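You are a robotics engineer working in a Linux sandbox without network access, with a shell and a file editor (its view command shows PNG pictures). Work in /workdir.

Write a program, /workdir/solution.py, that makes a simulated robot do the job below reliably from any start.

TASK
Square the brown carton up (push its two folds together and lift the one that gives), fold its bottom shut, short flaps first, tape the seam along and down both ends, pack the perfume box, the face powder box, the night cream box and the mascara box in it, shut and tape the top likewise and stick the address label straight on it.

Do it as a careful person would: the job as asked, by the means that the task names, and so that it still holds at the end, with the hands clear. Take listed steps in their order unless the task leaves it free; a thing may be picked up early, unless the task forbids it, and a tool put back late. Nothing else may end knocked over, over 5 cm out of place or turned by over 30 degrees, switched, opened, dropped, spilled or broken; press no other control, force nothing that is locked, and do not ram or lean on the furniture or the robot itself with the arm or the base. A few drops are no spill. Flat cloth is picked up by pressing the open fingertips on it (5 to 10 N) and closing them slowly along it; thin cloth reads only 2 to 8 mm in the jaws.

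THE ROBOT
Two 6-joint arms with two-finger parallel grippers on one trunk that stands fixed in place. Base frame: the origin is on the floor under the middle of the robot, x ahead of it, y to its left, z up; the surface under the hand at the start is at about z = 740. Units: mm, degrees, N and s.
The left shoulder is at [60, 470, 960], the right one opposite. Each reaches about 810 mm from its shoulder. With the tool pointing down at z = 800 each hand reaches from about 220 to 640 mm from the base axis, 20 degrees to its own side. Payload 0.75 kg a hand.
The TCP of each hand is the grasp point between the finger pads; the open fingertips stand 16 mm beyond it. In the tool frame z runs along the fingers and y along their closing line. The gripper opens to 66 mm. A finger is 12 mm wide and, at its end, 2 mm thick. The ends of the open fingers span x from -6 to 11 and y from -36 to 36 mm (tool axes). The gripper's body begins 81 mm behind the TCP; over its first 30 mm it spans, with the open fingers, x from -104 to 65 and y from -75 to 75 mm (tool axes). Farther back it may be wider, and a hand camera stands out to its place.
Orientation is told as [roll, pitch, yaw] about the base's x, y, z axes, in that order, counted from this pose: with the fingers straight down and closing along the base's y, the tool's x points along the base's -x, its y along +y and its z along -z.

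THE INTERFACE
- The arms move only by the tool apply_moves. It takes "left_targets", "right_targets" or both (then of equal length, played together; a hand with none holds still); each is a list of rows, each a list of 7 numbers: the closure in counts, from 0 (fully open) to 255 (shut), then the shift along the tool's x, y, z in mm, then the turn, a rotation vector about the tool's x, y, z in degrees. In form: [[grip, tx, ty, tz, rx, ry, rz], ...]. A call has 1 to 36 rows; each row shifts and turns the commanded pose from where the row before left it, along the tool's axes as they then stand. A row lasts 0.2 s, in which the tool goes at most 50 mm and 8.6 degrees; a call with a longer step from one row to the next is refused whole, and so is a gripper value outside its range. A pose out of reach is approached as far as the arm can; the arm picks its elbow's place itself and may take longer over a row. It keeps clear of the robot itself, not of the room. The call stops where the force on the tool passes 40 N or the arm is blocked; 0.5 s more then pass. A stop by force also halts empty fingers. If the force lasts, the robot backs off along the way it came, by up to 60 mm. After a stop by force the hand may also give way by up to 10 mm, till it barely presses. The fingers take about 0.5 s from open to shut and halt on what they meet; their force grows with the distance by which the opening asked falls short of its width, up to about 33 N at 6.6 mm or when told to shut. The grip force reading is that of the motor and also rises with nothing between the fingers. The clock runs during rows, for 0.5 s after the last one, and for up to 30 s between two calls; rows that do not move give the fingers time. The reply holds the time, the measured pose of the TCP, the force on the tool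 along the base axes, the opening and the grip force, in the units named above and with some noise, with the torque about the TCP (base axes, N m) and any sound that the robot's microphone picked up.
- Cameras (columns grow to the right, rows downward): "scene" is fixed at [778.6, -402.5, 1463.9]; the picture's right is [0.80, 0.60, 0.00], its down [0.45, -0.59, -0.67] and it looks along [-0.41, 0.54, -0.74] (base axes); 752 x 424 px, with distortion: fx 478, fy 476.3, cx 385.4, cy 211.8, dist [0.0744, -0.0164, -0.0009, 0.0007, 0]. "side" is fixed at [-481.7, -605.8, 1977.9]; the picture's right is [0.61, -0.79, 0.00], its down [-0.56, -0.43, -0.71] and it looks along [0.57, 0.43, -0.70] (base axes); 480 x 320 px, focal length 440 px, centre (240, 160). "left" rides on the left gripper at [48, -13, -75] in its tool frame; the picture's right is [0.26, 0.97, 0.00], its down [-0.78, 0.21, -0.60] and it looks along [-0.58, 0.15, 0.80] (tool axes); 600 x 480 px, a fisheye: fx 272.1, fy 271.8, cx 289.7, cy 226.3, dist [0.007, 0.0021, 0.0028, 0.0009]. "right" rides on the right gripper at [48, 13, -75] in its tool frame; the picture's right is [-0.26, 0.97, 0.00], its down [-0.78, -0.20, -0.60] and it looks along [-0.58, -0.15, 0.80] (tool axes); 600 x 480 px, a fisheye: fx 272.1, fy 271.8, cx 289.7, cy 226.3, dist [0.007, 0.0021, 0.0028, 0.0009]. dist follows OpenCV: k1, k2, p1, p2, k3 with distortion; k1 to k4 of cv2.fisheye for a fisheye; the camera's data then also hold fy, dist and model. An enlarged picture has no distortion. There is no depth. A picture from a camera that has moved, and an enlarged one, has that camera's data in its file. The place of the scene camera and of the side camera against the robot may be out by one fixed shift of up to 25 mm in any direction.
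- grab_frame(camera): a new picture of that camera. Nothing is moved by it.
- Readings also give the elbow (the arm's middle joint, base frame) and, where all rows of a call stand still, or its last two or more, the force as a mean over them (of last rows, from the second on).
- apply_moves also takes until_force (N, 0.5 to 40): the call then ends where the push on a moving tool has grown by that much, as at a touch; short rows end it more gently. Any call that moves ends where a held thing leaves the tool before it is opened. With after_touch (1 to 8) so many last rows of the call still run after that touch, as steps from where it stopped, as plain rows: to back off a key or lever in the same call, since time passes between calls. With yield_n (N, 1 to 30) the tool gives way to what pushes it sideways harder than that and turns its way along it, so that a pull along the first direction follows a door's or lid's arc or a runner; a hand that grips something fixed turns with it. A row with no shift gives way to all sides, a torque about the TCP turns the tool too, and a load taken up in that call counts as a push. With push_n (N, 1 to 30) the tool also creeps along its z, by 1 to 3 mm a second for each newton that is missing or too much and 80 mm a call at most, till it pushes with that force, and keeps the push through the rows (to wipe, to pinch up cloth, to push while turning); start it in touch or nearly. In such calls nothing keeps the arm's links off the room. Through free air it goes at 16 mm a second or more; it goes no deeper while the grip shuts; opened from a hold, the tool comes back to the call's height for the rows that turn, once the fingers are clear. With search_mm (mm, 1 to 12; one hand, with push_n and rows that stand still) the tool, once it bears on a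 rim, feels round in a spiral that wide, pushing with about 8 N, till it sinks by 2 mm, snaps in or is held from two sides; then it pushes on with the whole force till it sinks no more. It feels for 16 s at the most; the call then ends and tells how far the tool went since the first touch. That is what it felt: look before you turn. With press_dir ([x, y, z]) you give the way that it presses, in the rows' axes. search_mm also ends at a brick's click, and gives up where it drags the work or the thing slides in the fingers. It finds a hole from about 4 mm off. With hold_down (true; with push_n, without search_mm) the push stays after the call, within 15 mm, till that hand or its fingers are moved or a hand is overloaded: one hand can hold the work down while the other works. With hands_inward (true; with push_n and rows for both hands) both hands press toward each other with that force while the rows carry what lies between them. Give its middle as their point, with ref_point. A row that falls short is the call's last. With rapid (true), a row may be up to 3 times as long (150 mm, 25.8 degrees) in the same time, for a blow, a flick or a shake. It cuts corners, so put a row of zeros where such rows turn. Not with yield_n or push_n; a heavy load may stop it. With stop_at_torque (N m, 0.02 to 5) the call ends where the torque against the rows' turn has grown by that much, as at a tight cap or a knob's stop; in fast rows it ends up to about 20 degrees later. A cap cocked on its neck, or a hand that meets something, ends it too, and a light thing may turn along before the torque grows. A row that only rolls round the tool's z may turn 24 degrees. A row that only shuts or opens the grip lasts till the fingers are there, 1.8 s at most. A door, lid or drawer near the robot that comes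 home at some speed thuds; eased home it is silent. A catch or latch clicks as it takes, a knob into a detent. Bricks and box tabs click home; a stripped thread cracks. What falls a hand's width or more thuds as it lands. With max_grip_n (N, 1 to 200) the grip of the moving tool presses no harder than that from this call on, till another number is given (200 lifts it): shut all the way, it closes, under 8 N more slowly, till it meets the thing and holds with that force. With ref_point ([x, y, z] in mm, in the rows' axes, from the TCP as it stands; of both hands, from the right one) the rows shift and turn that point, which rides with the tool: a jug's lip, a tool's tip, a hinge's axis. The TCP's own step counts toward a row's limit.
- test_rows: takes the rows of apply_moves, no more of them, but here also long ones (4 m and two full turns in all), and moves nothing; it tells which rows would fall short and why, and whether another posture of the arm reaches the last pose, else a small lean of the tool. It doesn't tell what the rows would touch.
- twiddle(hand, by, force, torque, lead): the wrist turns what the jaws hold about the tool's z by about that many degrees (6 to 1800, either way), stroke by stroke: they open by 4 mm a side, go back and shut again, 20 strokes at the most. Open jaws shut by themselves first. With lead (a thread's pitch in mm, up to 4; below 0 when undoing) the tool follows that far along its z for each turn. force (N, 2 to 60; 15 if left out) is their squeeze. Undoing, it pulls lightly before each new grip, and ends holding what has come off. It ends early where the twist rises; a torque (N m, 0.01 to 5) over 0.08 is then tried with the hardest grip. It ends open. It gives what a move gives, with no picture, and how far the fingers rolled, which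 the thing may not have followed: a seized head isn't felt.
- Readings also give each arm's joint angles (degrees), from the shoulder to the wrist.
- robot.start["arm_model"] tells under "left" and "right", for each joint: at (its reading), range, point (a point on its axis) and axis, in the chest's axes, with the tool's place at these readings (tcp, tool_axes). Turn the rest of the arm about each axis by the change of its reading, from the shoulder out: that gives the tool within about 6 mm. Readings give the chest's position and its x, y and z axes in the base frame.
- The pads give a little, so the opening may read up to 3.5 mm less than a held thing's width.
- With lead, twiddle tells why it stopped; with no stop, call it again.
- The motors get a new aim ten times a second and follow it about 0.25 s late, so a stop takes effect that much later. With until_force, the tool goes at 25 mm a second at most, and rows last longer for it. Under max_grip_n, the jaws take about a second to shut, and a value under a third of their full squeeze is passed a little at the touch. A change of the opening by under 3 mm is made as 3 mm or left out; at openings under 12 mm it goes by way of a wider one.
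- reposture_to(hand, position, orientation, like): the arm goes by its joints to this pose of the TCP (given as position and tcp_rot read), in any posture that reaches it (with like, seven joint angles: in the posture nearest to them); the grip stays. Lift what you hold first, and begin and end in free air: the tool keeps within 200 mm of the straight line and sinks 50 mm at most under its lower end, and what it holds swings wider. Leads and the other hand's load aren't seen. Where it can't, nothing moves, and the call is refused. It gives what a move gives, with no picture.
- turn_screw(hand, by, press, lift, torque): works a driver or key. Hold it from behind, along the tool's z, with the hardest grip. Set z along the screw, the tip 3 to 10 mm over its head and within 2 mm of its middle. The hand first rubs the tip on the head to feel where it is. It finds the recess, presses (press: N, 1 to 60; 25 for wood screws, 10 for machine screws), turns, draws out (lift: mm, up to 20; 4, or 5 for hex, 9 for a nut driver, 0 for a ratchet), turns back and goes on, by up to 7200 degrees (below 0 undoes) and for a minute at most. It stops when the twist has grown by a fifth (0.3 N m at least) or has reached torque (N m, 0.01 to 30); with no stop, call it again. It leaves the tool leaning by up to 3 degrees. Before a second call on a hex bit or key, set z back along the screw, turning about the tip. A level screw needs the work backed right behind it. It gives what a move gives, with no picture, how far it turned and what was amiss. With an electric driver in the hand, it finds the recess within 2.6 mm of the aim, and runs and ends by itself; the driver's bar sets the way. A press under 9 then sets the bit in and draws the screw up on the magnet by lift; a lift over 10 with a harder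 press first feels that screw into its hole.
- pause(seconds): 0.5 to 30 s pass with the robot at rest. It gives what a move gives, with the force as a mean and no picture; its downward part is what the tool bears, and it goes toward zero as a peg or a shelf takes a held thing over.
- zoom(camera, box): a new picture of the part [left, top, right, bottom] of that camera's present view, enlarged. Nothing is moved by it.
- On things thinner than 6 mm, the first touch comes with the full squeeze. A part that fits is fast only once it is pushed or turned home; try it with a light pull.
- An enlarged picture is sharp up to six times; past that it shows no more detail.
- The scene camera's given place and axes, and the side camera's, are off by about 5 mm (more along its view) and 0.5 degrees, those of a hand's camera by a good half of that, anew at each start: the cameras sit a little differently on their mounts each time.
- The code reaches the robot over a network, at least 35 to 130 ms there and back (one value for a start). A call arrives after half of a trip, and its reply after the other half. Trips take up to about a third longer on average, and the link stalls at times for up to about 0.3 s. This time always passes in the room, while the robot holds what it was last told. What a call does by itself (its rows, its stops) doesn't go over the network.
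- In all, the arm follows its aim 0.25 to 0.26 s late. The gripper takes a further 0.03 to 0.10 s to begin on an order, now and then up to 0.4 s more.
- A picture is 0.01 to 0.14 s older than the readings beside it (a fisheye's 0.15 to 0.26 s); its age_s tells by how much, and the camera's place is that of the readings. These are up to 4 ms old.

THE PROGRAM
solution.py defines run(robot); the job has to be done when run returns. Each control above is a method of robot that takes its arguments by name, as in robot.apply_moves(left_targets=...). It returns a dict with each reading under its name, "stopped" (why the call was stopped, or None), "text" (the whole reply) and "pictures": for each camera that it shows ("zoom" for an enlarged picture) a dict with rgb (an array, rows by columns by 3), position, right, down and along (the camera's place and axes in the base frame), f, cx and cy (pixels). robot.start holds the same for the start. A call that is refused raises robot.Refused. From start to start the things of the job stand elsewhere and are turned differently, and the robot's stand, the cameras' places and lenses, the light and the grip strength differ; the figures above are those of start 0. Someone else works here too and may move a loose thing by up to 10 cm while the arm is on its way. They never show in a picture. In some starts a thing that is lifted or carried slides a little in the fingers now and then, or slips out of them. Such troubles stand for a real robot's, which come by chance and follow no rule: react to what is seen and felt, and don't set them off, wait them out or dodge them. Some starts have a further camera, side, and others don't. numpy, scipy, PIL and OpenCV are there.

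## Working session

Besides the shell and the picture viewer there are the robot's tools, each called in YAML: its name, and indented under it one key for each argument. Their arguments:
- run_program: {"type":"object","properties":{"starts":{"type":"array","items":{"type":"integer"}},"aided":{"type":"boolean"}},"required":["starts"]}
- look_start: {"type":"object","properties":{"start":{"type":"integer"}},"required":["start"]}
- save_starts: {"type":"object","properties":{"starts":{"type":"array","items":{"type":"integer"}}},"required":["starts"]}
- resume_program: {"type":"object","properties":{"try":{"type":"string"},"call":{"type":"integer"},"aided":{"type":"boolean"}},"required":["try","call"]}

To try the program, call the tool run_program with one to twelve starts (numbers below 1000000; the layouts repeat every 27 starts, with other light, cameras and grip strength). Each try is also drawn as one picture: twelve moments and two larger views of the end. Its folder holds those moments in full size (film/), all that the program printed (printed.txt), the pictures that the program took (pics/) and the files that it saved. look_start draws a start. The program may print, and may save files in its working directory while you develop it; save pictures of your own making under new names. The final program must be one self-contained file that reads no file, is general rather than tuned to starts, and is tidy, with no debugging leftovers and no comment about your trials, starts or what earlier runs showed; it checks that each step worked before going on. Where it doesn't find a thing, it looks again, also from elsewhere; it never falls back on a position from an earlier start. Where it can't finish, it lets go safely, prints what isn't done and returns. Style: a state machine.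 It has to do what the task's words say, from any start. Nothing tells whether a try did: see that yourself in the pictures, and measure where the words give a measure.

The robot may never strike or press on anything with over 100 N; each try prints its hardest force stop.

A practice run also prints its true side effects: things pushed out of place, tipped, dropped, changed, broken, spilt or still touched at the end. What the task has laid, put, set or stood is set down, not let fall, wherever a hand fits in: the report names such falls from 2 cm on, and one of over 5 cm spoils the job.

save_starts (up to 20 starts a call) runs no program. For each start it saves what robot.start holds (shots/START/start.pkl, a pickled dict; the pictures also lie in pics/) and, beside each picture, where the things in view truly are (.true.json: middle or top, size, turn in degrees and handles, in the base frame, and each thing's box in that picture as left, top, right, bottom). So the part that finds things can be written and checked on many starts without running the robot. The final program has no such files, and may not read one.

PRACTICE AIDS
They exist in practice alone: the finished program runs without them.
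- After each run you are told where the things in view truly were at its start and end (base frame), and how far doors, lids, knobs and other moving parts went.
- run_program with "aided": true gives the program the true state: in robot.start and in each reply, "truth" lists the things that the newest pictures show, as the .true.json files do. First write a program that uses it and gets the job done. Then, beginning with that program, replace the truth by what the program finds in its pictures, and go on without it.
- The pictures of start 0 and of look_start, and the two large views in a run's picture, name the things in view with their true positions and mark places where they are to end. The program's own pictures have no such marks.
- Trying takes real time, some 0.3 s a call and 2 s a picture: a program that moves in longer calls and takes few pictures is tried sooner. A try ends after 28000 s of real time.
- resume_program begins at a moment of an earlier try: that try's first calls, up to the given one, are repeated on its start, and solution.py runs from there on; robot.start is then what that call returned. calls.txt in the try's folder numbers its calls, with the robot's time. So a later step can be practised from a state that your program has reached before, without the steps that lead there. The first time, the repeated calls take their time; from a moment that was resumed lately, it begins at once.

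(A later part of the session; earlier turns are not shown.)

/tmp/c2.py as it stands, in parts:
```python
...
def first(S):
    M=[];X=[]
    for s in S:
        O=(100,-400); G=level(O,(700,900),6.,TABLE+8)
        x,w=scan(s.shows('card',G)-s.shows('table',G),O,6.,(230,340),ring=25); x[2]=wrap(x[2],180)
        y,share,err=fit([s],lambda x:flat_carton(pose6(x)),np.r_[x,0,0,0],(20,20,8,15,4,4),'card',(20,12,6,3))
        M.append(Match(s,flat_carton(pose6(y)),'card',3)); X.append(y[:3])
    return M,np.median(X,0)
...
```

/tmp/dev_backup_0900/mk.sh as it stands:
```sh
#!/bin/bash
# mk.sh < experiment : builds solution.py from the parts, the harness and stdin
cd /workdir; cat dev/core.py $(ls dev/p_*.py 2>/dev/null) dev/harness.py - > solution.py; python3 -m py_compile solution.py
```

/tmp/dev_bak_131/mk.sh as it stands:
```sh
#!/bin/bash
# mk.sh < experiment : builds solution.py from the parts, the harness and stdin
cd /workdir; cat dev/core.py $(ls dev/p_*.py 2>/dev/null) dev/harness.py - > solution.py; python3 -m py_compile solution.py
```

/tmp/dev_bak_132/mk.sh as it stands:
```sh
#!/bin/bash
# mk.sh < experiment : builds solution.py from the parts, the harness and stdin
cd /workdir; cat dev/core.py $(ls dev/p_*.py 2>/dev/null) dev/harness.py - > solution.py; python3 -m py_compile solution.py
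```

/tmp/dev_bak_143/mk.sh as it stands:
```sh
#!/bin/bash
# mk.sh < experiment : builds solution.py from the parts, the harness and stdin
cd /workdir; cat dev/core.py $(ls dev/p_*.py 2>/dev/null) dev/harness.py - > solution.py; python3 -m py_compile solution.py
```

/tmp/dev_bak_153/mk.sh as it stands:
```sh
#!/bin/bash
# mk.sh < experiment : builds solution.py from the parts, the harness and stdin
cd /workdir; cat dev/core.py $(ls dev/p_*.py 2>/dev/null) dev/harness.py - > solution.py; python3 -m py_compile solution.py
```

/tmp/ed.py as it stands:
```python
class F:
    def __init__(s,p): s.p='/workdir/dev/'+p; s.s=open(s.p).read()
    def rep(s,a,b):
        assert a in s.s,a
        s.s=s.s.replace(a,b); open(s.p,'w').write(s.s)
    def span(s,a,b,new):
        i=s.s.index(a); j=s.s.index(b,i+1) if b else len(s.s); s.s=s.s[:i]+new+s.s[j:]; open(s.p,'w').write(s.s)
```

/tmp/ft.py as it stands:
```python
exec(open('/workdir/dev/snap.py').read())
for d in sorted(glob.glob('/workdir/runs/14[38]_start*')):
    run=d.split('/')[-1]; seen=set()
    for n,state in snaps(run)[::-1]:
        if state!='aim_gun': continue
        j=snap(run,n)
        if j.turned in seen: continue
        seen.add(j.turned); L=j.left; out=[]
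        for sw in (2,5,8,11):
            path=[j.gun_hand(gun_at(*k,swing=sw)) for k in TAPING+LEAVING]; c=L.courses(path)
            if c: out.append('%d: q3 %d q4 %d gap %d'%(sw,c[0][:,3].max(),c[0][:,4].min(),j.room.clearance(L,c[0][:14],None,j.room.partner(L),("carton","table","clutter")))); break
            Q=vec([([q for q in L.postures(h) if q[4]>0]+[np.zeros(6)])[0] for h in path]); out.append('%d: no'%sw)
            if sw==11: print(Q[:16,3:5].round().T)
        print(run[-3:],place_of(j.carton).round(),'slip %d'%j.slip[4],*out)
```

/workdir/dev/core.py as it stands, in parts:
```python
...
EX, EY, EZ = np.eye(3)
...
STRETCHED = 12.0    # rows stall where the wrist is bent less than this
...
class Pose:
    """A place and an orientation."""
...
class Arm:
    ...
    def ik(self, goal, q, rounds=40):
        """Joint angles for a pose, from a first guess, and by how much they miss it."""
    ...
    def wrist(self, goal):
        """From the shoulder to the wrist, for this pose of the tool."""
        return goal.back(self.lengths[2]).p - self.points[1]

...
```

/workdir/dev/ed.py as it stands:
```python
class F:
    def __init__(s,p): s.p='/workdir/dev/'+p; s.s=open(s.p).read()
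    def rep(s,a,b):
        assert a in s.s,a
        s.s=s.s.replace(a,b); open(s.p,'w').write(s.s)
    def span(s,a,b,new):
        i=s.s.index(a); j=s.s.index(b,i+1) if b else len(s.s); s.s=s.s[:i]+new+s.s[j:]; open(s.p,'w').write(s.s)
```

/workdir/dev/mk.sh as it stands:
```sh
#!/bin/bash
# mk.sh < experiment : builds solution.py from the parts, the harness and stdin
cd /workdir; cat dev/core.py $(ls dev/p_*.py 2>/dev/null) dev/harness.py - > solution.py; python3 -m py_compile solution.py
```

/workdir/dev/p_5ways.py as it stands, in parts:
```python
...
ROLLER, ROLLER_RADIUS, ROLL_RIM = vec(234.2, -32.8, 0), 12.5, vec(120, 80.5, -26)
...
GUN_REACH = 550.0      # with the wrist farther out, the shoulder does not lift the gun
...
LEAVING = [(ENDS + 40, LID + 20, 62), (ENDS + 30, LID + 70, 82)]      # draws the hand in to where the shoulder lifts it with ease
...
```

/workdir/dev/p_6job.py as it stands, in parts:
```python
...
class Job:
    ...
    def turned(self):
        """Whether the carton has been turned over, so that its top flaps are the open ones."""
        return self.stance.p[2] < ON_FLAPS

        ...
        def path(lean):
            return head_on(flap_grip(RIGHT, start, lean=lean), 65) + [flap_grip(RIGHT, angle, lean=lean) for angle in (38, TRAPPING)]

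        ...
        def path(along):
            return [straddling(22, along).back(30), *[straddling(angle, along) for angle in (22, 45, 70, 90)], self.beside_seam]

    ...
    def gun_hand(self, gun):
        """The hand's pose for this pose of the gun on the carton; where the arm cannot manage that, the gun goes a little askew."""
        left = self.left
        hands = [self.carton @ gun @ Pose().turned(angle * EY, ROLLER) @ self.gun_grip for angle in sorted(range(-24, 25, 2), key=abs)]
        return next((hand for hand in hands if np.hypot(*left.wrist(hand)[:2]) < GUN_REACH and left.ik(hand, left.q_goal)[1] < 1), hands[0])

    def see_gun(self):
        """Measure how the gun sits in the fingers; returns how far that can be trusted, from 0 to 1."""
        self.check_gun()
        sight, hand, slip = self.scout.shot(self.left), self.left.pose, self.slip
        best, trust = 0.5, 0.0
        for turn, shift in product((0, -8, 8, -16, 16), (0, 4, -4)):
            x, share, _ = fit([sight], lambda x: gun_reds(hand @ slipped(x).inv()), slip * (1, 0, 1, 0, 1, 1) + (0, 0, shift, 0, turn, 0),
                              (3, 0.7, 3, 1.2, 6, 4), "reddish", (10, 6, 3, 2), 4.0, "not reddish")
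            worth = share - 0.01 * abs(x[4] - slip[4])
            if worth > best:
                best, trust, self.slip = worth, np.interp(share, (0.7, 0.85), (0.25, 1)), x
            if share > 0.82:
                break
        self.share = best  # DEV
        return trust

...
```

```bash
cd /workdir; python3 - <<'E'
import sys; sys.path.insert(0,'/workdir/dev')
from ed import F
f=F('p_6job.py')
f.span('''        left = self.left
        hands = [self.carton @ gun @ Pose().turned(angle''','''    def see_gun''','''        def managed(hand):
            q, miss = self.left.ik(hand, self.left.q_goal)
            return np.hypot(*self.left.wrist(hand)[:2]) < GUN_REACH and miss < 1 and abs(q[4]) > STRETCHED + 4

        hands = [self.carton @ gun @ Pose().turned(angle * EY, ROLLER) @ self.gun_grip for angle in sorted(range(-24, 25, 2), key=abs)]
        return next(filter(managed, hands), hands[0])

''')
E
python3 /tmp/ft.py | grep -B2 "^234\|no"; (echo "END='done'"; cat dev/std.txt) | dev/mk.sh; cat dev/mj.sh; (T=500 dev/mj.sh 143_start196 >/dev/null 2>&1 & T=500 dev/mj.sh 148_start230 > /dev/null 2>&1; wait); for r in 143_start196 148_start230; do grep -v "^---" /tmp/mock/$r.txt | grep "^[a-z_]*:\|Error\|end at\|File" | head; tail -2 /tmp/mock/$r.txt | cut -c1-200; done
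```

```text
199 [380.  90.  18.] slip 0 2: q3 156 q4 32 gap 34
203 [368.  58.  22.] slip -7 2: q3 169 q4 28 gap 11
203 [370.  63.  25.] slip -5 2: no 5: q3 166 q4 19 gap 33
--
219 [395. 104.  24.] slip 0 2: q3 167 q4 42 gap 25
219 [408.  98.  22.] slip -2 2: q3 157 q4 27 gap 35
221 [388. 128.  28.] slip 0 2: no 5: q3 166 q4 42 gap 17
--
233 [397.  97.  22.] slip 0 2: q3 164 q4 43 gap 26
233 [401. 109.  22.] slip 0 2: q3 158 q4 31 gap 35
234 [353. 111.  34.] slip -12 2: no 5: no 8: no 11: q3 170 q4 16 gap 33
#!/bin/bash
# mj.sh run... : mock the current solution.py (checks that need physics are disabled); full output in /tmp/mock/RUN.txt
cd /workdir; mkdir -p /tmp/mock; cp solution.py /tmp/keep.py; sed -i 's/^\( *\)raise Trouble("\(the carton did not give\|a finger has\).*/\1pass/; s/if not 5 < closer < 24:/if False:/' solution.py
printf '%s\n' "$@" | OMP_NUM_THREADS=1 xargs -P2 -I{} sh -c "timeout ${T:-500} python3 -u dev/mockjob.py {} > /tmp/mock/{}.txt 2>&1"; cp /tmp/keep.py solution.py
for r in "$@"; do echo "-- $r"; awk '/^== /{s=$2} /^== end/{print} /tight/{printf "%s%s;", s,$0} /^[a-z_]+: |Error|^  File/{print}' /tmp/mock/$r.txt | tr -s ' ' | cut -c1-420 | head -12; done
== end at done (call 1010, 1573 s) 0 to do
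== end at done (call 1010, 1573 s) 0 to do
--------------------------------------------------------------------------------------------------------------------------------------------------------------------------------------------------------
== end at done (call 984, 1515 s) 0 to do
== end at done (call 984, 1515 s) 0 to do
--------------------------------------------------------------------------------------------------------------------------------------------------------------------------------------------------------
```

```bash
cd /workdir; (echo "END='done'"; cat dev/std.txt) | dev/mk.sh
cp -r dev /tmp/dev_bak_156
```

```text
(no output)
```

run_program:
  starts: [234,254,203,1014,1004,1054,1006,1056]
  aided: true

```text
start 234: the program ran to its end; ended at 3298 s after 2053 calls; force stops 0; side effects: none; picture: runs/156_start234/film.png
truly, at the start (base frame, mm): perfume box middle [455.0, 372.0, 757.0], turned 66.0 degrees; brown carton inside top [379.0, 134.0, 813.0], turned -79.0 degrees; face powder box middle [382.0, -171.0, 752.0], turned 24.0 degrees; night cream box middle [571.0, 349.0, 758.0], turned 135.0 degrees; mascara box middle [516.0, -190.0, 751.0], turned 128.0 degrees; address label middle [594.0, -150.0, 815.0], turned -98.0 degrees; brown carton back bottom flap middle [363.0, -11.0, 751.0], turned to 0.0 degrees (shut 90.0, open 0.0); brown carton back wall middle [443.0, 4.0, 751.0], turned to 178.0 degrees (shut 90.0, open 0.0); brown carton right wall middle [449.0, -26.0, 744.0], turned to 2.0 degrees (shut 90.0, open 0.0); brown carton left bottom flap middle [336.0, 157.0, 748.0], turned to 0.0 degrees (shut 90.0, open 0.0); brown carton left wall middle [412.0, 171.0, 748.0], turned to 2.0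 degrees (shut 90.0, open 0.0); brown carton right top flap middle [525.0, -11.0, 744.0], turned to -0.0 degrees (shut 90.0, open 0.0); brown carton back top flap middle [523.0, 19.0, 751.0], turned to 0.0 degrees (shut 90.0, open 0.0); brown carton front bottom flap middle [338.0, 127.0, 742.0], turned to 0.0 degrees (shut 90.0, open 0.0); purple sponge pack middle [405.0, -310.0, 785.0], turned -90.0 degrees; brown carton left top flap middle [488.0, 185.0, 748.0], turned to 0.0 degrees (shut 90.0, open 0.0)
truly, at the end (base frame, mm): brown carton middle [359.0, 169.0, 787.0], turned 19.0 degrees; address label middle [393.0, 71.0, 835.0], turned -71.0 degrees; hook rack sign middle [445.0, -525.0, 766.0], turned -90.0 degrees; notched bar middle [380.0, -525.0, 749.0], turned -90.0 degrees; purple sponge pack middle [405.0, -310.0, 785.0], turned -90.0 degrees; pink sponge pack middle [505.0, -310.0, 785.0], turned -90.0 degrees; hook rack base middle [565.0, -525.0, 751.0], turned -90.0 degrees; red tape gun middle [605.0, 506.0, 769.0], turned -1.0 degrees; saddle hook middle [456.0, -725.0, 771.0], turned -90.0 degrees; brown carton front top flap middle [371.0, 135.0, 833.0], turned to 90.1 degrees (shut 90.0, open 0.0)
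truly, parts that move: brown carton back bottom flap turns from 90 (shut) to 0 (open) degrees: 0 at the start, -1.5 to 90.3 on the way, 90 at the end; brown carton back wall turns from 90 (shut) to 0 (open) degrees: 178 at the start, 45 to 178 on the way, 90.5 at the end; brown carton right wall turns from 90 (shut) to 0 (open) degrees: 2 at the start, 2 to 135 on the way, 89.5 at the end; brown carton left bottom flap turns from 90 (shut) to 0 (open) degrees: 0 at the start, 0 to 90.4 on the way, 89.7 at the end; brown carton left wall turns from 90 (shut) to 0 (open) degrees: 2 at the start, 2 to 135 on the way, 89.5 at the end; brown carton right top flap turns from 90 (shut) to 0 (open) degrees: -0 at the start, -0.4 to 92.2 on the way, 89.8 at the end; brown carton back top flap turns from 90 (shut) to 0 (open) degrees: 0 at the start, -83.1 to 90.3 on the way, 90.2 at the end; brown carton front bottom flap turns from 90 (shut) to 0 (open) degrees: 0 at the start, -1.5 to 90.4 on the way, 90 at the end
ned [0. 0. 0.] 0.47
== press_label (call 2005, 3231 s)
== check_label (call 2037, 3267 s)
   label on lid [-1.4  2.6  0. ] 0.99
  L end w 6.5 ('in tool', array([ 84.9, 544.3, 275.9]), 'on carton', array([  5.1, -36.6,  47.6]), 'yaw -90.0', 'tilt', 0, [60.0, 40.0, 0.0], [835.0, 835.0]) dev [ 0. -1.  1.] [ 0.3 -0.4 -2. ] snap
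== finish (call 2052, 3297 s)
== end at done (call 2053, 3298 s) 2 to do
------------------------------------------------------------------------------------------------------------------------------------------------------------------------------------------------------------------------------------------------------------------------------------------------------------------------------------------------------------------------------------------------------------------------------------------------------------------------------------------------------------------------------------------------------------------------------------------------------------------------------------------------------------------------------------------------------------------------------------------------------------------------------------------------------------------------------------------------------------------------------------------------------------------------------------------------------------------------------------------------------------------------------------------------------------------------------------------------------------------------------------------------------------------------------------------------------------------------------------------------------------------------------------------------------------------------------------------------------------------------------------------------------------------------------------------------------------------------------------------------------------------------------------------------------------------------------------------------------------------------------------------------------------------------------------------------------------------------------------------------------------------------------------------------------------------------------------------------------------------------------------------------------------------------------------------------------------------------------------------------------------------------------------------------------------------------------------------------------------------------------------------------------------------------------------

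start 254: the program ran to its end; ended at 2146 s after 1303 calls; force stops 1, the hardest at 42 N; side effects: none; picture: runs/156_start254/film.png
truly, at the start (base frame, mm): brown carton middle [377.0, 81.0, 742.0], turned -69.0 degrees; perfume box middle [342.0, 295.0, 757.0], turned 98.0 degrees; brown carton inside top [341.0, 67.0, 813.0], turned -69.0 degrees; face powder box middle [348.0, -249.0, 752.0], turned -32.0 degrees; night cream box middle [442.0, 302.0, 758.0], turned -68.0 degrees; mascara box middle [474.0, -225.0, 751.0], turned -97.0 degrees; address label middle [552.0, -228.0, 815.0], turned -81.0 degrees; brown carton back bottom flap middle [352.0, -79.0, 751.0], turned to 0.0 degrees (shut 90.0, open 0.0); brown carton left top flap middle [439.0, 137.0, 748.0], turned to 0.0 degrees (shut 90.0, open 0.0); brown carton left wall middle [367.0, 109.0, 748.0], turned to 2.0 degrees (shut 90.0, open 0.0); brown carton back wall middle [428.0, -49.0, 751.0], turned to 178.0 degrees (shut 90.0, open 0.0); brown carton front top flap middle [453.0, 110.0, 742.0], turned to 0.0 degrees (shut 90.0, open 0.0); brown carton left bottom flap middle [294.0, 81.0, 748.0], turned to 0.0 degrees (shut 90.0, open 0.0); brown carton front bottom flap middle [302.0, 52.0, 742.0], turned to 0.0 degrees (shut 90.0, open 0.0); brown carton back top flap middle [504.0, -20.0, 751.0], turned to 0.0 degrees (shut 90.0, open 0.0); red tape gun middle [513.0, 454.0, 769.0], turned -7.0 degrees
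truly, at the end (base frame, mm): brown carton middle [339.0, 111.0, 787.0], turned 22.0 degrees; address label middle [376.0, 13.0, 835.0], turned -67.0 degrees; purple sponge pack middle [355.0, -360.0, 785.0], turned -90.0 degrees; hook rack sign middle [395.0, -575.0, 766.0], turned -90.0 degrees; pink sponge pack middle [455.0, -360.0, 785.0], turned -90.0 degrees; notched bar middle [330.0, -575.0, 749.0], turned -90.0 degrees; red tape gun middle [523.0, 452.0, 769.0], turned -5.0 degrees; orange sponge pack middle [555.0, -360.0, 785.0], turned -90.0 degrees; hook rack base middle [515.0, -575.0, 751.0], turned -90.0 degrees
truly, parts that move: brown carton back bottom flap turns from 90 (shut) to 0 (open) degrees: 0 at the start, -1.8 to 90.3 on the way, 90 at the end; brown carton left top flap turns from 90 (shut) to 0 (open) degrees: 0 at the start, 0 to 93.7 on the way, 89.9 at the end; brown carton left wall turns from 90 (shut) to 0 (open) degrees: 2 at the start, 2 to 135 on the way, 89.5 at the end; brown carton back wall turns from 90 (shut) to 0 (open) degrees: 178 at the start, 45 to 178 on the way, 90.5 at the end; brown carton front top flap turns from 90 (shut) to 0 (open) degrees: 0 at the start, -84.6 to 90.3 on the way, 90.1 at the end; brown carton left bottom flap turns from 90 (shut) to 0 (open) degrees: 0 at the start, 0 to 91.6 on the way, 89.7 at the end; brown carton front bottom flap turns from 90 (shut) to 0 (open) degrees: 0 at the start, -1.5 to 90.3 on the way, 90 at the end; brown carton back top flap turns from 90 (shut) to 0 (open) degrees: 0 at the start, -80.7 to 90.3 on the way, 90.2 at the end
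pinned [0. 0. 0.] 0.51
== press_label (call 1254, 2076 s)
== check_label (call 1284, 2109 s)
   label on lid [-3.1  1.5  0.2] 0.99
  L end w 6.1 ('in tool', array([100.1, 482.4, 272.5]), 'on carton', array([ -3.2, -31. ,  47.6]), 'yaw -89.0', 'tilt', 0, [60.0, 40.0, 0.0], [835.0, 836.0]) dev [ 1.  1. -1.] [1.1 0.2 0.8] snap
== finish (call 1302, 2145 s)
== end at done (call 1303, 2146 s) 0 to do
---------------------------------------------------------------------------------------------------------------------------------------------------------------------------------------------------------------------------------------------------------------------------------------------------------------------------------------------------------------------------------------------------------------------------------------------------------------------------------------------------------------------------------------------------------------------------------------------------------------------------------------------------------------------------------------------------------------------------------------------------------------------------------------------------------------------------------------------------------------------------------------------------------------------------------------------------------------------------------------------------------------------------------------------------------------------------------------------------------------------------------------------------------------------------------------------------------------------------------------------------------------------------------------------------------------------------------------------------------------------------------------------------------------------------------------------------------------------------------------------------------------------------------------------------------------------------------------------------------------------------------------------------------------------------------------------------------------------------------------------------------------------------------------------------------------------------------------------------------------------------------------------------------------------------------------------------------------------------------------------------------------------------------------------------------------------------------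---------------------------------------------------------------------------------------------------

start 203: the program ran to its end; ended at 2053 s after 1197 calls; force stops 0; side effects: none; picture: runs/156_start203/film.png
truly, at the start (base frame, mm): perfume box middle [367.0, 316.0, 757.0], turned 109.0 degrees; brown carton inside top [421.0, 155.0, 813.0], turned -91.0 degrees; face powder box middle [327.0, -143.0, 752.0], turned 36.0 degrees; night cream box middle [483.0, 352.0, 758.0], turned -146.0 degrees; mascara box middle [469.0, -139.0, 751.0], turned 75.0 degrees; address label middle [564.0, -217.0, 815.0], turned -115.0 degrees; brown carton right bottom flap middle [379.0, -14.0, 744.0], turned to -0.0 degrees (shut 90.0, open 0.0); brown carton back bottom flap middle [376.0, 17.0, 751.0], turned to 0.0 degrees (shut 90.0, open 0.0); brown carton right wall middle [456.0, -16.0, 744.0], turned to 2.0 degrees (shut 90.0, open 0.0); brown carton back wall middle [457.0, 15.0, 751.0], turned to 178.0 degrees (shut 90.0, open 0.0); brown carton right top flap middle [534.0, -18.0, 744.0], turned to -0.0 degrees (shut 90.0, open 0.0); brown carton left bottom flap middle [384.0, 187.0, 748.0], turned to 0.0 degrees (shut 90.0, open 0.0); brown carton left wall middle [461.0, 185.0, 748.0], turned to 2.0 degrees (shut 90.0, open 0.0); brown carton back top flap middle [538.0, 12.0, 751.0], turned to 0.0 degrees (shut 90.0, open 0.0); purple sponge pack middle [355.0, -360.0, 785.0], turned -90.0 degrees; brown carton front bottom flap middle [379.0, 157.0, 742.0], turned to 0.0 degrees (shut 90.0, open 0.0)
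truly, at the end (base frame, mm): brown carton middle [344.0, 137.0, 787.0], turned 21.0 degrees; address label middle [383.0, 39.0, 835.0], turned -69.0 degrees; red tape gun middle [461.0, 501.0, 769.0], turned 4.0 degrees; purple sponge pack middle [355.0, -360.0, 785.0], turned -90.0 degrees; hook rack sign middle [395.0, -575.0, 766.0], turned -90.0 degrees; pink sponge pack middle [455.0, -360.0, 785.0], turned -90.0 degrees; notched bar middle [330.0, -575.0, 749.0], turned -90.0 degrees; orange sponge pack middle [555.0, -360.0, 785.0], turned -90.0 degrees; hook rack base middle [515.0, -575.0, 751.0], turned -90.0 degrees
truly, parts that move: brown carton right bottom flap turns from 90 (shut) to 0 (open) degrees: -0 at the start, -0.6 to 99 on the way, 89.7 at the end; brown carton back bottom flap turns from 90 (shut) to 0 (open) degrees: 0 at the start, -2.6 to 90.3 on the way, 90 at the end; brown carton right wall turns from 90 (shut) to 0 (open) degrees: 2 at the start, 2 to 135 on the way, 88.9 at the end; brown carton back wall turns from 90 (shut) to 0 (open) degrees: 178 at the start, 45 to 178 on the way, 91.1 at the end; brown carton right top flap turns from 90 (shut) to 0 (open) degrees: -0 at the start, -0.4 to 93.7 on the way, 89.8 at the end; brown carton left bottom flap turns from 90 (shut) to 0 (open) degrees: 0 at the start, 0 to 92.1 on the way, 89.7 at the end; brown carton left wall turns from 90 (shut) to 0 (open) degrees: 2 at the start, 2 to 135 on the way, 88.9 at the end; brown carton back top flap turns from 90 (shut) to 0 (open) degrees: 0 at the start, -80.8 to 90.3 on the way, 90.1 at the end
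pinned [0. 0. 0.] 0.55
== press_label (call 1155, 1988 s)
== check_label (call 1181, 2021 s)
   label on lid [-1.2  1.6  0.3] 0.99
  L end w 6.2 ('in tool', array([ 96. , 503.6, 280.5]), 'on carton', array([  2.6, -37.2,  47.6]), 'yaw -90.3', 'tilt', 0, [60.0, 40.0, 0.0], [835.0, 835.0]) dev [-1.  4.  3.] [4.1 0.7 2.3] snap
== finish (call 1196, 2052 s)
== end at done (call 1197, 2053 s) 0 to do
---------------------------------------------------------------------------------------------------------------------------------------------------------------------------------------------------------------------------------------------------------------------------------------------------------------------------------------------------------------------------------------------------------------------------------------------------------------------------------------------------------------------------------------------------------------------------------------------------------------------------------------------------------------------------------------------------------------------------------------------------------------------------------------------------------------------------------------------------------------------------------------------------------------------------------------------------------------------------------------------------------------------------------------------------------------------------------------------------------------------------------------------------------------------------------------------------------------------------------------------------------------------------------------------------------------------------------------------------------------------------------------------------------------------------------------------------------------------------------------------------------------------------------------------------------------------------------------------------------------------------------------------------------------------------------------------------------------------------------------------------------------------------------------------------------------------------------------------------------------------------------------------------------------------------------------------------------------------------------------------------------------------------------------------------------------------------------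---------------------------------------------------------------------------------------------------

start 1014: the program ran to its end; ended at 2116 s after 1279 calls; force stops 0; side effects: none; picture: runs/156_start1014/film.png
truly, at the start (base frame, mm): perfume box middle [373.0, 262.0, 757.0], turned 121.0 degrees; brown carton inside top [455.0, 105.0, 813.0], turned -90.0 degrees; face powder box middle [445.0, -283.0, 752.0], turned -140.0 degrees; night cream box middle [537.0, 294.0, 758.0], turned 123.0 degrees; mascara box middle [665.0, -125.0, 751.0], turned -121.0 degrees; address label middle [613.0, -240.0, 815.0], turned -90.0 degrees; brown carton back bottom flap middle [414.0, -35.0, 751.0], turned to 0.0 degrees (shut 90.0, open 0.0); brown carton left bottom flap middle [418.0, 135.0, 748.0], turned to 0.0 degrees (shut 90.0, open 0.0); brown carton back wall middle [495.0, -35.0, 751.0], turned to 178.0 degrees (shut 90.0, open 0.0); brown carton front bottom flap middle [414.0, 105.0, 742.0], turned to 0.0 degrees (shut 90.0, open 0.0); brown carton left wall middle [495.0, 135.0, 748.0], turned to 2.0 degrees (shut 90.0, open 0.0); purple sponge pack middle [405.0, -410.0, 785.0], turned -90.0 degrees; brown carton back top flap middle [576.0, -35.0, 751.0], turned to 0.0 degrees (shut 90.0, open 0.0); pink sponge pack middle [505.0, -410.0, 785.0], turned -90.0 degrees; brown carton left top flap middle [572.0, 135.0, 748.0], turned to 0.0 degrees (shut 90.0, open 0.0); brown carton front top flap middle [576.0, 105.0, 742.0], turned to 0.0 degrees (shut 90.0, open 0.0)
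truly, at the end (base frame, mm): brown carton middle [369.0, 168.0, 787.0], turned 23.0 degrees; address label middle [410.0, 71.0, 835.0], turned -67.0 degrees; purple sponge pack middle [405.0, -410.0, 785.0], turned -90.0 degrees; pink sponge pack middle [505.0, -410.0, 785.0], turned -90.0 degrees; hook rack sign middle [445.0, -625.0, 766.0], turned -90.0 degrees; red tape gun middle [529.0, 402.0, 769.0], turned -1.0 degrees; notched bar middle [380.0, -625.0, 749.0], turned -90.0 degrees; orange sponge pack middle [605.0, -410.0, 785.0], turned -90.0 degrees; brown carton front top flap middle [383.0, 136.0, 833.0], turned to 90.1 degrees (shut 90.0, open 0.0)
truly, parts that move: brown carton back bottom flap turns from 90 (shut) to 0 (open) degrees: 0 at the start, -1.5 to 90.3 on the way, 90 at the end; brown carton left bottom flap turns from 90 (shut) to 0 (open) degrees: 0 at the start, 0 to 94.9 on the way, 89.6 at the end; brown carton back wall turns from 90 (shut) to 0 (open) degrees: 178 at the start, 45 to 178 on the way, 90.4 at the end; brown carton front bottom flap turns from 90 (shut) to 0 (open) degrees: 0 at the start, -1.5 to 90.3 on the way, 90 at the end; brown carton left wall turns from 90 (shut) to 0 (open) degrees: 2 at the start, 2 to 135 on the way, 89.6 at the end; brown carton back top flap turns from 90 (shut) to 0 (open) degrees: 0 at the start, -84 to 90.3 on the way, 90.2 at the end; brown carton left top flap turns from 90 (shut) to 0 (open) degrees: 0 at the start, -2.7 to 99.6 on the way, 89.9 at the end; brown carton front top flap turns from 90 (shut) to 0 (open) degrees: 0 at the start, -85.3 to 90.3 on the way, 90.1 at the end
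0.4 -0.8  0. ] 0.76
== press_label (call 1238, 2054 s)
== check_label (call 1261, 2083 s)
   label on lid [-1.8  0.5  0.3] 0.98
  L end w 6.1 ('in tool', array([ 70.4, 539.6, 288.1]), 'on carton', array([ -0.7, -36.1,  47.6]), 'yaw -90.6', 'tilt', 0, [60.0, 40.0, 0.0], [835.0, 835.0]) dev [-2.  0.  1.] [ 0.4 -0.8 -3. ] snap
== finish (call 1278, 2115 s)
== end at done (call 1279, 2116 s) 0 to do
---------------------------------------------------------------------------------------------------------------------------------------------------------------------------------------------------------------------------------------------------------------------------------------------------------------------------------------------------------------------------------------------------------------------------------------------------------------------------------------------------------------------------------------------------------------------------------------------------------------------------------------------------------------------------------------------------------------------------------------------------------------------------------------------------------------------------------------------------------------------------------------------------------------------------------------------------------------------------------------------------------------------------------------------------------------------------------------------------------------------------------------------------------------------------------------------------------------------------------------------------------------------------------------------------------------------------------------------------------------------------------------------------------------------------------------------------------------------------------------------------------------------------------------------------------------------------------------------------------------------------------------------------------------------------------------------------------------------------------------------------------------------------------------------------------------------------------------------------------------------------------------------------------------------------------------------------------------------------------------------------------------------------------------------------------------------------------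---------------------------------------------------------------------------------------------------

start 1004: the program ran to its end; ended at 2206 s after 1296 calls; force stops 0; side effects: none; picture: runs/156_start1004/film.png
truly, at the start (base frame, mm): brown carton middle [338.0, 12.0, 742.0], turned -67.0 degrees; perfume box middle [298.0, 293.0, 757.0], turned 179.0 degrees; brown carton inside top [301.0, -4.0, 813.0], turned -67.0 degrees; face powder box middle [318.0, -303.0, 752.0], turned 164.0 degrees; night cream box middle [384.0, 250.0, 758.0], turned 120.0 degrees; mascara box middle [550.0, 5.0, 751.0], turned -106.0 degrees; address label middle [456.0, -315.0, 815.0], turned -64.0 degrees; brown carton left wall middle [326.0, 39.0, 748.0], turned to 2.0 degrees (shut 90.0, open 0.0); brown carton left top flap middle [398.0, 69.0, 748.0], turned to 0.0 degrees (shut 90.0, open 0.0); brown carton front top flap middle [413.0, 43.0, 742.0], turned to 0.0 degrees (shut 90.0, open 0.0); brown carton left bottom flap middle [255.0, 10.0, 748.0], turned to 0.0 degrees (shut 90.0, open 0.0); brown carton back bottom flap middle [316.0, -149.0, 751.0], turned to 0.0 degrees (shut 90.0, open 0.0); brown carton front bottom flap middle [263.0, -20.0, 742.0], turned to 0.0 degrees (shut 90.0, open 0.0); brown carton back wall middle [391.0, -118.0, 751.0], turned to 178.0 degrees (shut 90.0, open 0.0); label feeder middle [513.0, -287.0, 777.0], turned -64.0 degrees; brown carton back top flap middle [467.0, -86.0, 751.0], turned to 0.0 degrees (shut 90.0, open 0.0)
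truly, at the end (base frame, mm): brown carton middle [334.0, 216.0, 787.0], turned 25.0 degrees; address label middle [380.0, 117.0, 835.0], turned -65.0 degrees; pink sponge pack middle [405.0, -410.0, 785.0], turned -90.0 degrees; purple sponge pack middle [305.0, -410.0, 785.0], turned -90.0 degrees; red tape gun middle [458.0, 444.0, 769.0], turned 8.0 degrees; orange sponge pack middle [505.0, -410.0, 785.0], turned -90.0 degrees; hook rack sign middle [345.0, -625.0, 766.0], turned -90.0 degrees; brown carton front top flap middle [349.0, 183.0, 833.0], turned to 90.1 degrees (shut 90.0, open 0.0); brown carton right top flap middle [425.0, 179.0, 829.0], turned to 89.9 degrees (shut 90.0, open 0.0); label feeder middle [514.0, -287.0, 777.0], turned -64.0 degrees; notched bar middle [280.0, -625.0, 749.0], turned -90.0 degrees; hook rack base middle [465.0, -625.0, 751.0], turned -90.0 degrees; brown carton right wall middle [457.0, 194.0, 787.0], turned to 89.6 degrees (shut 90.0, open 0.0)
truly, parts that move: brown carton left wall turns from 90 (shut) to 0 (open) degrees: 2 at the start, 2 to 135 on the way, 89.6 at the end; brown carton left top flap turns from 90 (shut) to 0 (open) degrees: 0 at the start, 0 to 95.9 on the way, 89.8 at the end; brown carton front top flap turns from 90 (shut) to 0 (open) degrees: 0 at the start, -86.1 to 90.3 on the way, 90.1 at the end; brown carton left bottom flap turns from 90 (shut) to 0 (open) degrees: 0 at the start, 0 to 94.8 on the way, 89.7 at the end; brown carton back bottom flap turns from 90 (shut) to 0 (open) degrees: 0 at the start, -2.2 to 90.3 on the way, 90 at the end; brown carton front bottom flap turns from 90 (shut) to 0 (open) degrees: 0 at the start, -1.5 to 90.3 on the way, 90 at the end; brown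 carton back wall turns from 90 (shut) to 0 (open) degrees: 178 at the start, 45 to 178 on the way, 90.4 at the end; brown carton back top flap turns from 90 (shut) to 0 (open) degrees: 0 at the start, -79.8 to 90.3 on the way, 90.2 at the end
ned [0. 0. 0.] 0.61
== press_label (call 1247, 2132 s)
== check_label (call 1276, 2165 s)
   label on lid [-1.3 -0.6  0.2] 0.65
  L end w 6.2 ('in tool', array([ 98. , 589.1, 272.7]), 'on carton', array([  2.1, -34. ,  47.6]), 'yaw -90.4', 'tilt', 0, [60.0, 40.0, 0.0], [835.0, 835.0]) dev [-1. -1.  0.] [ 3.4 -0.1  2.1] snap
== finish (call 1295, 2205 s)
== end at done (call 1296, 2206 s) 0 to do
-----------------------------------------------------------------------------------------------------------------------------------------------------------------------------------------------------------------------------------------------------------------------------------------------------------------------------------------------------------------------------------------------------------------------------------------------------------------------------------------------------------------------------------------------------------------------------------------------------------------------------------------------------------------------------------------------------------------------------------------------------------------------------------------------------------------------------------------------------------------------------------------------------------------------------------------------------------------------------------------------------------------------------------------------------------------------------------------------------------------------------------------------------------------------------------------------------------------------------------------------------------------------------------------------------------------------------------------------------------------------------------------------------------------------------------------------------------------------------------------------------------------------------------------------------------------------------------------------------------------------------------------------------------------------------------------------------------------------------------------------------------------------------------------------------------------------------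-------------------------------------------------------------------------------------------------------------------------------------------------------------------------------------------------------------------------------------------------------------------------------------------------------------------------------------------------------

start 1054: the program ran to its end; ended at 2010 s after 1200 calls; force stops 0; side effects: none; picture: runs/156_start1054/film.png
truly, at the start (base frame, mm): brown carton middle [395.0, 105.0, 742.0], turned -90.0 degrees; perfume box middle [323.0, 280.0, 757.0], turned 13.0 degrees; brown carton inside top [355.0, 105.0, 813.0], turned -90.0 degrees; face powder box middle [459.0, -317.0, 752.0], turned -10.0 degrees; night cream box middle [473.0, 291.0, 758.0], turned 164.0 degrees; mascara box middle [359.0, -225.0, 751.0], turned 175.0 degrees; address label middle [513.0, -240.0, 815.0], turned -90.0 degrees; brown carton back bottom flap middle [314.0, -35.0, 751.0], turned to 0.0 degrees (shut 90.0, open 0.0); brown carton back wall middle [395.0, -35.0, 751.0], turned to 178.0 degrees (shut 90.0, open 0.0); brown carton back top flap middle [476.0, -35.0, 751.0], turned to 0.0 degrees (shut 90.0, open 0.0); brown carton left bottom flap middle [318.0, 135.0, 748.0], turned to 0.0 degrees (shut 90.0, open 0.0); brown carton front bottom flap middle [314.0, 105.0, 742.0], turned to 0.0 degrees (shut 90.0, open 0.0); label feeder middle [576.0, -240.0, 777.0], turned -90.0 degrees; brown carton left wall middle [395.0, 135.0, 748.0], turned to 2.0 degrees (shut 90.0, open 0.0); brown carton front top flap middle [476.0, 105.0, 742.0], turned to 0.0 degrees (shut 90.0, open 0.0); purple sponge pack middle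 [305.0, -410.0, 785.0], turned -90.0 degrees
truly, at the end (base frame, mm): brown carton middle [339.0, 170.0, 787.0], turned 21.0 degrees; address label middle [378.0, 71.0, 835.0], turned -69.0 degrees; pink sponge pack middle [405.0, -410.0, 785.0], turned -90.0 degrees; purple sponge pack middle [305.0, -410.0, 785.0], turned -90.0 degrees; red tape gun middle [436.0, 407.0, 769.0], turned 1.0 degrees; orange sponge pack middle [505.0, -410.0, 785.0], turned -90.0 degrees; hook rack sign middle [345.0, -625.0, 766.0], turned -90.0 degrees; hook rack base middle [465.0, -625.0, 751.0], turned -90.0 degrees; notched bar middle [280.0, -625.0, 749.0], turned -90.0 degrees; brown carton front top flap middle [352.0, 136.0, 833.0], turned to 90.1 degrees (shut 90.0, open 0.0)
truly, parts that move: brown carton back bottom flap turns from 90 (shut) to 0 (open) degrees: 0 at the start, -1.5 to 90.3 on the way, 90 at the end; brown carton back wall turns from 90 (shut) to 0 (open) degrees: 178 at the start, 45 to 178 on the way, 90.3 at the end; brown carton back top flap turns from 90 (shut) to 0 (open) degrees: 0 at the start, -83.2 to 90.3 on the way, 90.2 at the end; brown carton left bottom flap turns from 90 (shut) to 0 (open) degrees: 0 at the start, 0 to 95.1 on the way, 89.7 at the end; brown carton front bottom flap turns from 90 (shut) to 0 (open) degrees: 0 at the start, -1.5 to 90.4 on the way, 90 at the end; brown carton left wall turns from 90 (shut) to 0 (open) degrees: 2 at the start, 2 to 135 on the way, 89.7 at the end; brown carton front top flap turns from 90 (shut) to 0 (open) degrees: 0 at the start, -85.8 to 90.3 on the way, 90.1 at the end; brown carton left top flap turns from 90 (shut) to 0 (open) degrees: 0 at the start, -0.1 to 98.6 on the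 way, 89.9 at the end
ned [0. 0. 0.] 0.61
== press_label (call 1151, 1938 s)
== check_label (call 1180, 1972 s)
   label on lid [-1.4  0.   0.2] 0.95
  L end w 6.0 ('in tool', array([ 98.1, 538. , 278. ]), 'on carton', array([ -0. , -33.1,  47.6]), 'yaw -89.8', 'tilt', 0, [60.0, 40.0, 0.0], [835.0, 835.0]) dev [-3.  1. -1.] [ 3.4 -0.2  2.5] snap
== finish (call 1199, 2009 s)
== end at done (call 1200, 2010 s) 0 to do
-----------------------------------------------------------------------------------------------------------------------------------------------------------------------------------------------------------------------------------------------------------------------------------------------------------------------------------------------------------------------------------------------------------------------------------------------------------------------------------------------------------------------------------------------------------------------------------------------------------------------------------------------------------------------------------------------------------------------------------------------------------------------------------------------------------------------------------------------------------------------------------------------------------------------------------------------------------------------------------------------------------------------------------------------------------------------------------------------------------------------------------------------------------------------------------------------------------------------------------------------------------------------------------------------------------------------------------------------------------------------------------------------------------------------------------------------------------------------------------------------------------------------------------------------------------------------------------------------------------------------------------------------------------------------------------------------------------------------------------------------------------------------------------------------------------------------------------------------------------------------------------------------------------------------------------------------------------------------------------------------------------------------------------------------------------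-------------------------------------------------------------------------------------------------------------------------

start 1006: the program ran to its end; ended at 1922 s after 1186 calls; force stops 0; side effects: none; picture: runs/156_start1006/film.png
truly, at the start (base frame, mm): brown carton middle [436.0, 36.0, 742.0], turned -83.0 degrees; perfume box middle [394.0, 260.0, 757.0], turned -78.0 degrees; brown carton inside top [397.0, 31.0, 813.0], turned -83.0 degrees; face powder box middle [387.0, -281.0, 752.0], turned -43.0 degrees; night cream box middle [594.0, 210.0, 758.0], turned 65.0 degrees; mascara box middle [506.0, -309.0, 751.0], turned -92.0 degrees; address label middle [599.0, -219.0, 815.0], turned -72.0 degrees; brown carton back bottom flap middle [373.0, -113.0, 751.0], turned to 0.0 degrees (shut 90.0, open 0.0); brown carton left bottom flap middle [355.0, 57.0, 748.0], turned to 0.0 degrees (shut 90.0, open 0.0); brown carton back wall middle [454.0, -102.0, 751.0], turned to 178.0 degrees (shut 90.0, open 0.0); brown carton left wall middle [432.0, 66.0, 748.0], turned to 2.0 degrees (shut 90.0, open 0.0); brown carton front bottom flap middle [355.0, 26.0, 742.0], turned to 0.0 degrees (shut 90.0, open 0.0); brown carton back top flap middle [534.0, -92.0, 751.0], turned to 0.0 degrees (shut 90.0, open 0.0); purple sponge pack middle [405.0, -410.0, 785.0], turned -90.0 degrees; brown carton left top flap middle [509.0, 76.0, 748.0], turned to 0.0 degrees (shut 90.0, open 0.0); pink sponge pack middle [505.0, -410.0, 785.0], turned -90.0 degrees
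truly, at the end (base frame, mm): brown carton middle [358.0, 151.0, 787.0], turned 22.0 degrees; address label middle [395.0, 50.0, 835.0], turned -68.0 degrees; purple sponge pack middle [405.0, -410.0, 785.0], turned -90.0 degrees; pink sponge pack middle [505.0, -410.0, 785.0], turned -90.0 degrees; hook rack sign middle [445.0, -625.0, 766.0], turned -90.0 degrees; notched bar middle [380.0, -625.0, 749.0], turned -90.0 degrees; orange sponge pack middle [605.0, -410.0, 785.0], turned -90.0 degrees; red tape gun middle [590.0, 389.0, 769.0], turned 3.0 degrees
truly, parts that move: brown carton back bottom flap turns from 90 (shut) to 0 (open) degrees: 0 at the start, -1.9 to 90.3 on the way, 90 at the end; brown carton left bottom flap turns from 90 (shut) to 0 (open) degrees: 0 at the start, 0 to 92.2 on the way, 89.7 at the end; brown carton back wall turns from 90 (shut) to 0 (open) degrees: 178 at the start, 45 to 178 on the way, 90.4 at the end; brown carton left wall turns from 90 (shut) to 0 (open) degrees: 2 at the start, 2 to 135 on the way, 89.6 at the end; brown carton front bottom flap turns from 90 (shut) to 0 (open) degrees: 0 at the start, -1.5 to 90.3 on the way, 90 at the end; brown carton back top flap turns from 90 (shut) to 0 (open) degrees: 0 at the start, -81.2 to 90.3 on the way, 90.2 at the end; brown carton left top flap turns from 90 (shut) to 0 (open) degrees: 0 at the start, -0.6 to 101.4 on the way, 89.9 at the end; brown carton front top flap turns from 90 (shut) to 0 (open) degrees: 0 at the start, -84.9 to 90.3 on the way, 90.1 at the end
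ed [-2.  -0.4  0. ] 0.72
== press_label (call 1135, 1851 s)
== check_label (call 1167, 1886 s)
   label on lid [-0.6 -0.2 -0.1] 0.98
  L end w 6.5 ('in tool', array([ 88.3, 522.4, 277.4]), 'on carton', array([ -1.3, -35.3,  47.6]), 'yaw -89.5', 'tilt', 0, [60.0, 40.0, 0.0], [835.0, 835.0]) dev [-0. -1.  2.] [ 3.7 -0.2  2.5]
== finish (call 1185, 1921 s)
== end at done (call 1186, 1922 s) 0 to do
---------------------------------------------------------------------------------------------------------------------------------------------------------------------------------------------------------------------------------------------------------------------------------------------------------------------------------------------------------------------------------------------------------------------------------------------------------------------------------------------------------------------------------------------------------------------------------------------------------------------------------------------------------------------------------------------------------------------------------------------------------------------------------------------------------------------------------------------------------------------------------------------------------------------------------------------------------------------------------------------------------------------------------------------------------------------------------------------------------------------------------------------------------------------------------------------------------------------------------------------------------------------------------------------------------------------------------------------------------------------------------------------------------------------------------------------------------------------------------------------------------------------------------------------------------------------------------------------------------------------------------------------------------------------------------------------------------------------------------------------------------------------------------------------------------------------------------------------------------------------------------------------------------------------------------------------------------------------------------------------------------------------------------------------------------------------------------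---------------------------------------------------------------------------------------------------

start 1056: the program ran to its end; ended at 2071 s after 1212 calls; force stops 0; side effects: none; picture: runs/156_start1056/film.png
truly, at the start (base frame, mm): brown carton middle [338.0, 114.0, 742.0], turned -90.0 degrees; perfume box middle [330.0, 335.0, 757.0], turned 33.0 degrees; brown carton inside top [299.0, 114.0, 813.0], turned -90.0 degrees; face powder box middle [339.0, -241.0, 752.0], turned 61.0 degrees; night cream box middle [463.0, 367.0, 758.0], turned -73.0 degrees; mascara box middle [582.0, -60.0, 751.0], turned -133.0 degrees; address label middle [416.0, -238.0, 815.0], turned -77.0 degrees; brown carton back wall middle [339.0, -26.0, 751.0], turned to 178.0 degrees (shut 90.0, open 0.0); brown carton right wall middle [339.0, -56.0, 744.0], turned to 2.0 degrees (shut 90.0, open 0.0); brown carton back top flap middle [420.0, -26.0, 751.0], turned to 0.0 degrees (shut 90.0, open 0.0); brown carton right top flap middle [416.0, -56.0, 744.0], turned to -0.0 degrees (shut 90.0, open 0.0); brown carton back bottom flap middle [257.0, -26.0, 751.0], turned to 0.0 degrees (shut 90.0, open 0.0); brown carton right bottom flap middle [261.0, -56.0, 744.0], turned to -0.0 degrees (shut 90.0, open 0.0); label feeder middle [477.0, -224.0, 777.0], turned -77.0 degrees; brown carton left wall middle [338.0, 144.0, 748.0], turned to 2.0 degrees (shut 90.0, open 0.0); brown carton left top flap middle [416.0, 144.0, 748.0], turned to 0.0 degrees (shut 90.0, open 0.0)
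truly, at the end (base frame, mm): brown carton middle [366.0, 159.0, 787.0], turned 22.0 degrees; address label middle [404.0, 59.0, 835.0], turned -67.0 degrees; pink sponge pack middle [405.0, -360.0, 785.0], turned -90.0 degrees; hook rack sign middle [345.0, -575.0, 766.0], turned -90.0 degrees; purple sponge pack middle [305.0, -360.0, 785.0], turned -90.0 degrees; red tape gun middle [495.0, 484.0, 769.0], turned 8.0 degrees; orange sponge pack middle [505.0, -360.0, 785.0], turned -90.0 degrees; notched bar middle [280.0, -575.0, 749.0], turned -90.0 degrees; hook rack base middle [465.0, -575.0, 751.0], turned -90.0 degrees; label feeder middle [477.0, -224.0, 777.0], turned -77.0 degrees
truly, parts that move: brown carton back wall turns from 90 (shut) to 0 (open) degrees: 178 at the start, 45 to 178 on the way, 90.4 at the end; brown carton right wall turns from 90 (shut) to 0 (open) degrees: 2 at the start, 2 to 135 on the way, 89.6 at the end; brown carton back top flap turns from 90 (shut) to 0 (open) degrees: 0 at the start, -82.9 to 90.3 on the way, 90.2 at the end; brown carton right top flap turns from 90 (shut) to 0 (open) degrees: -0 at the start, -1 to 96.9 on the way, 89.9 at the end; brown carton back bottom flap turns from 90 (shut) to 0 (open) degrees: 0 at the start, -1.5 to 90.3 on the way, 90 at the end; brown carton right bottom flap turns from 90 (shut) to 0 (open) degrees: -0 at the start, -0.8 to 97.1 on the way, 89.7 at the end; brown carton left wall turns from 90 (shut) to 0 (open) degrees: 2 at the start, 2 to 135 on the way, 89.6 at the end; brown carton left top flap turns from 90 (shut) to 0 (open) degrees: 0 at the start, -1 to 97.3 on the way, 89.9 at the end
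ned [0. 0. 0.] 0.56
== press_label (call 1166, 2005 s)
== check_label (call 1194, 2038 s)
   label on lid [-3.  -1.2  0.9] 0.99
  L end w 6.5 ('in tool', array([ 73.8, 527.6, 285.5]), 'on carton', array([ -6.7, -35.6,  47.6]), 'yaw -89.0', 'tilt', 0, [60.0, 40.0, 0.0], [835.0, 835.0]) dev [-2.  1.  1.] [-0.1  0.2 -2.6] snap
== finish (call 1211, 2070 s)
== end at done (call 1212, 2071 s) 0 to do
---------------------------------------------------------------------------------------------------------------------------------------------------------------------------------------------------------------------------------------------------------------------------------------------------------------------------------------------------------------------------------------------------------------------------------------------------------------------------------------------------------------------------------------------------------------------------------------------------------------------------------------------------------------------------------------------------------------------------------------------------------------------------------------------------------------------------------------------------------------------------------------------------------------------------------------------------------------------------------------------------------------------------------------------------------------------------------------------------------------------------------------------------------------------------------------------------------------------------------------------------------------------------------------------------------------------------------------------------------------------------------------------------------------------------------------------------------------------------------------------------------------------------------------------------------------------------------------------------------------------------------------------------------------------------------------------------------------------------------------------------------------------------------------------------------------------------------------------------------------------------------------------------------------------------------------------------------------------------------------------------------------------------------------------------------------------------------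---------------------------------------------------------------------------------------------------
```

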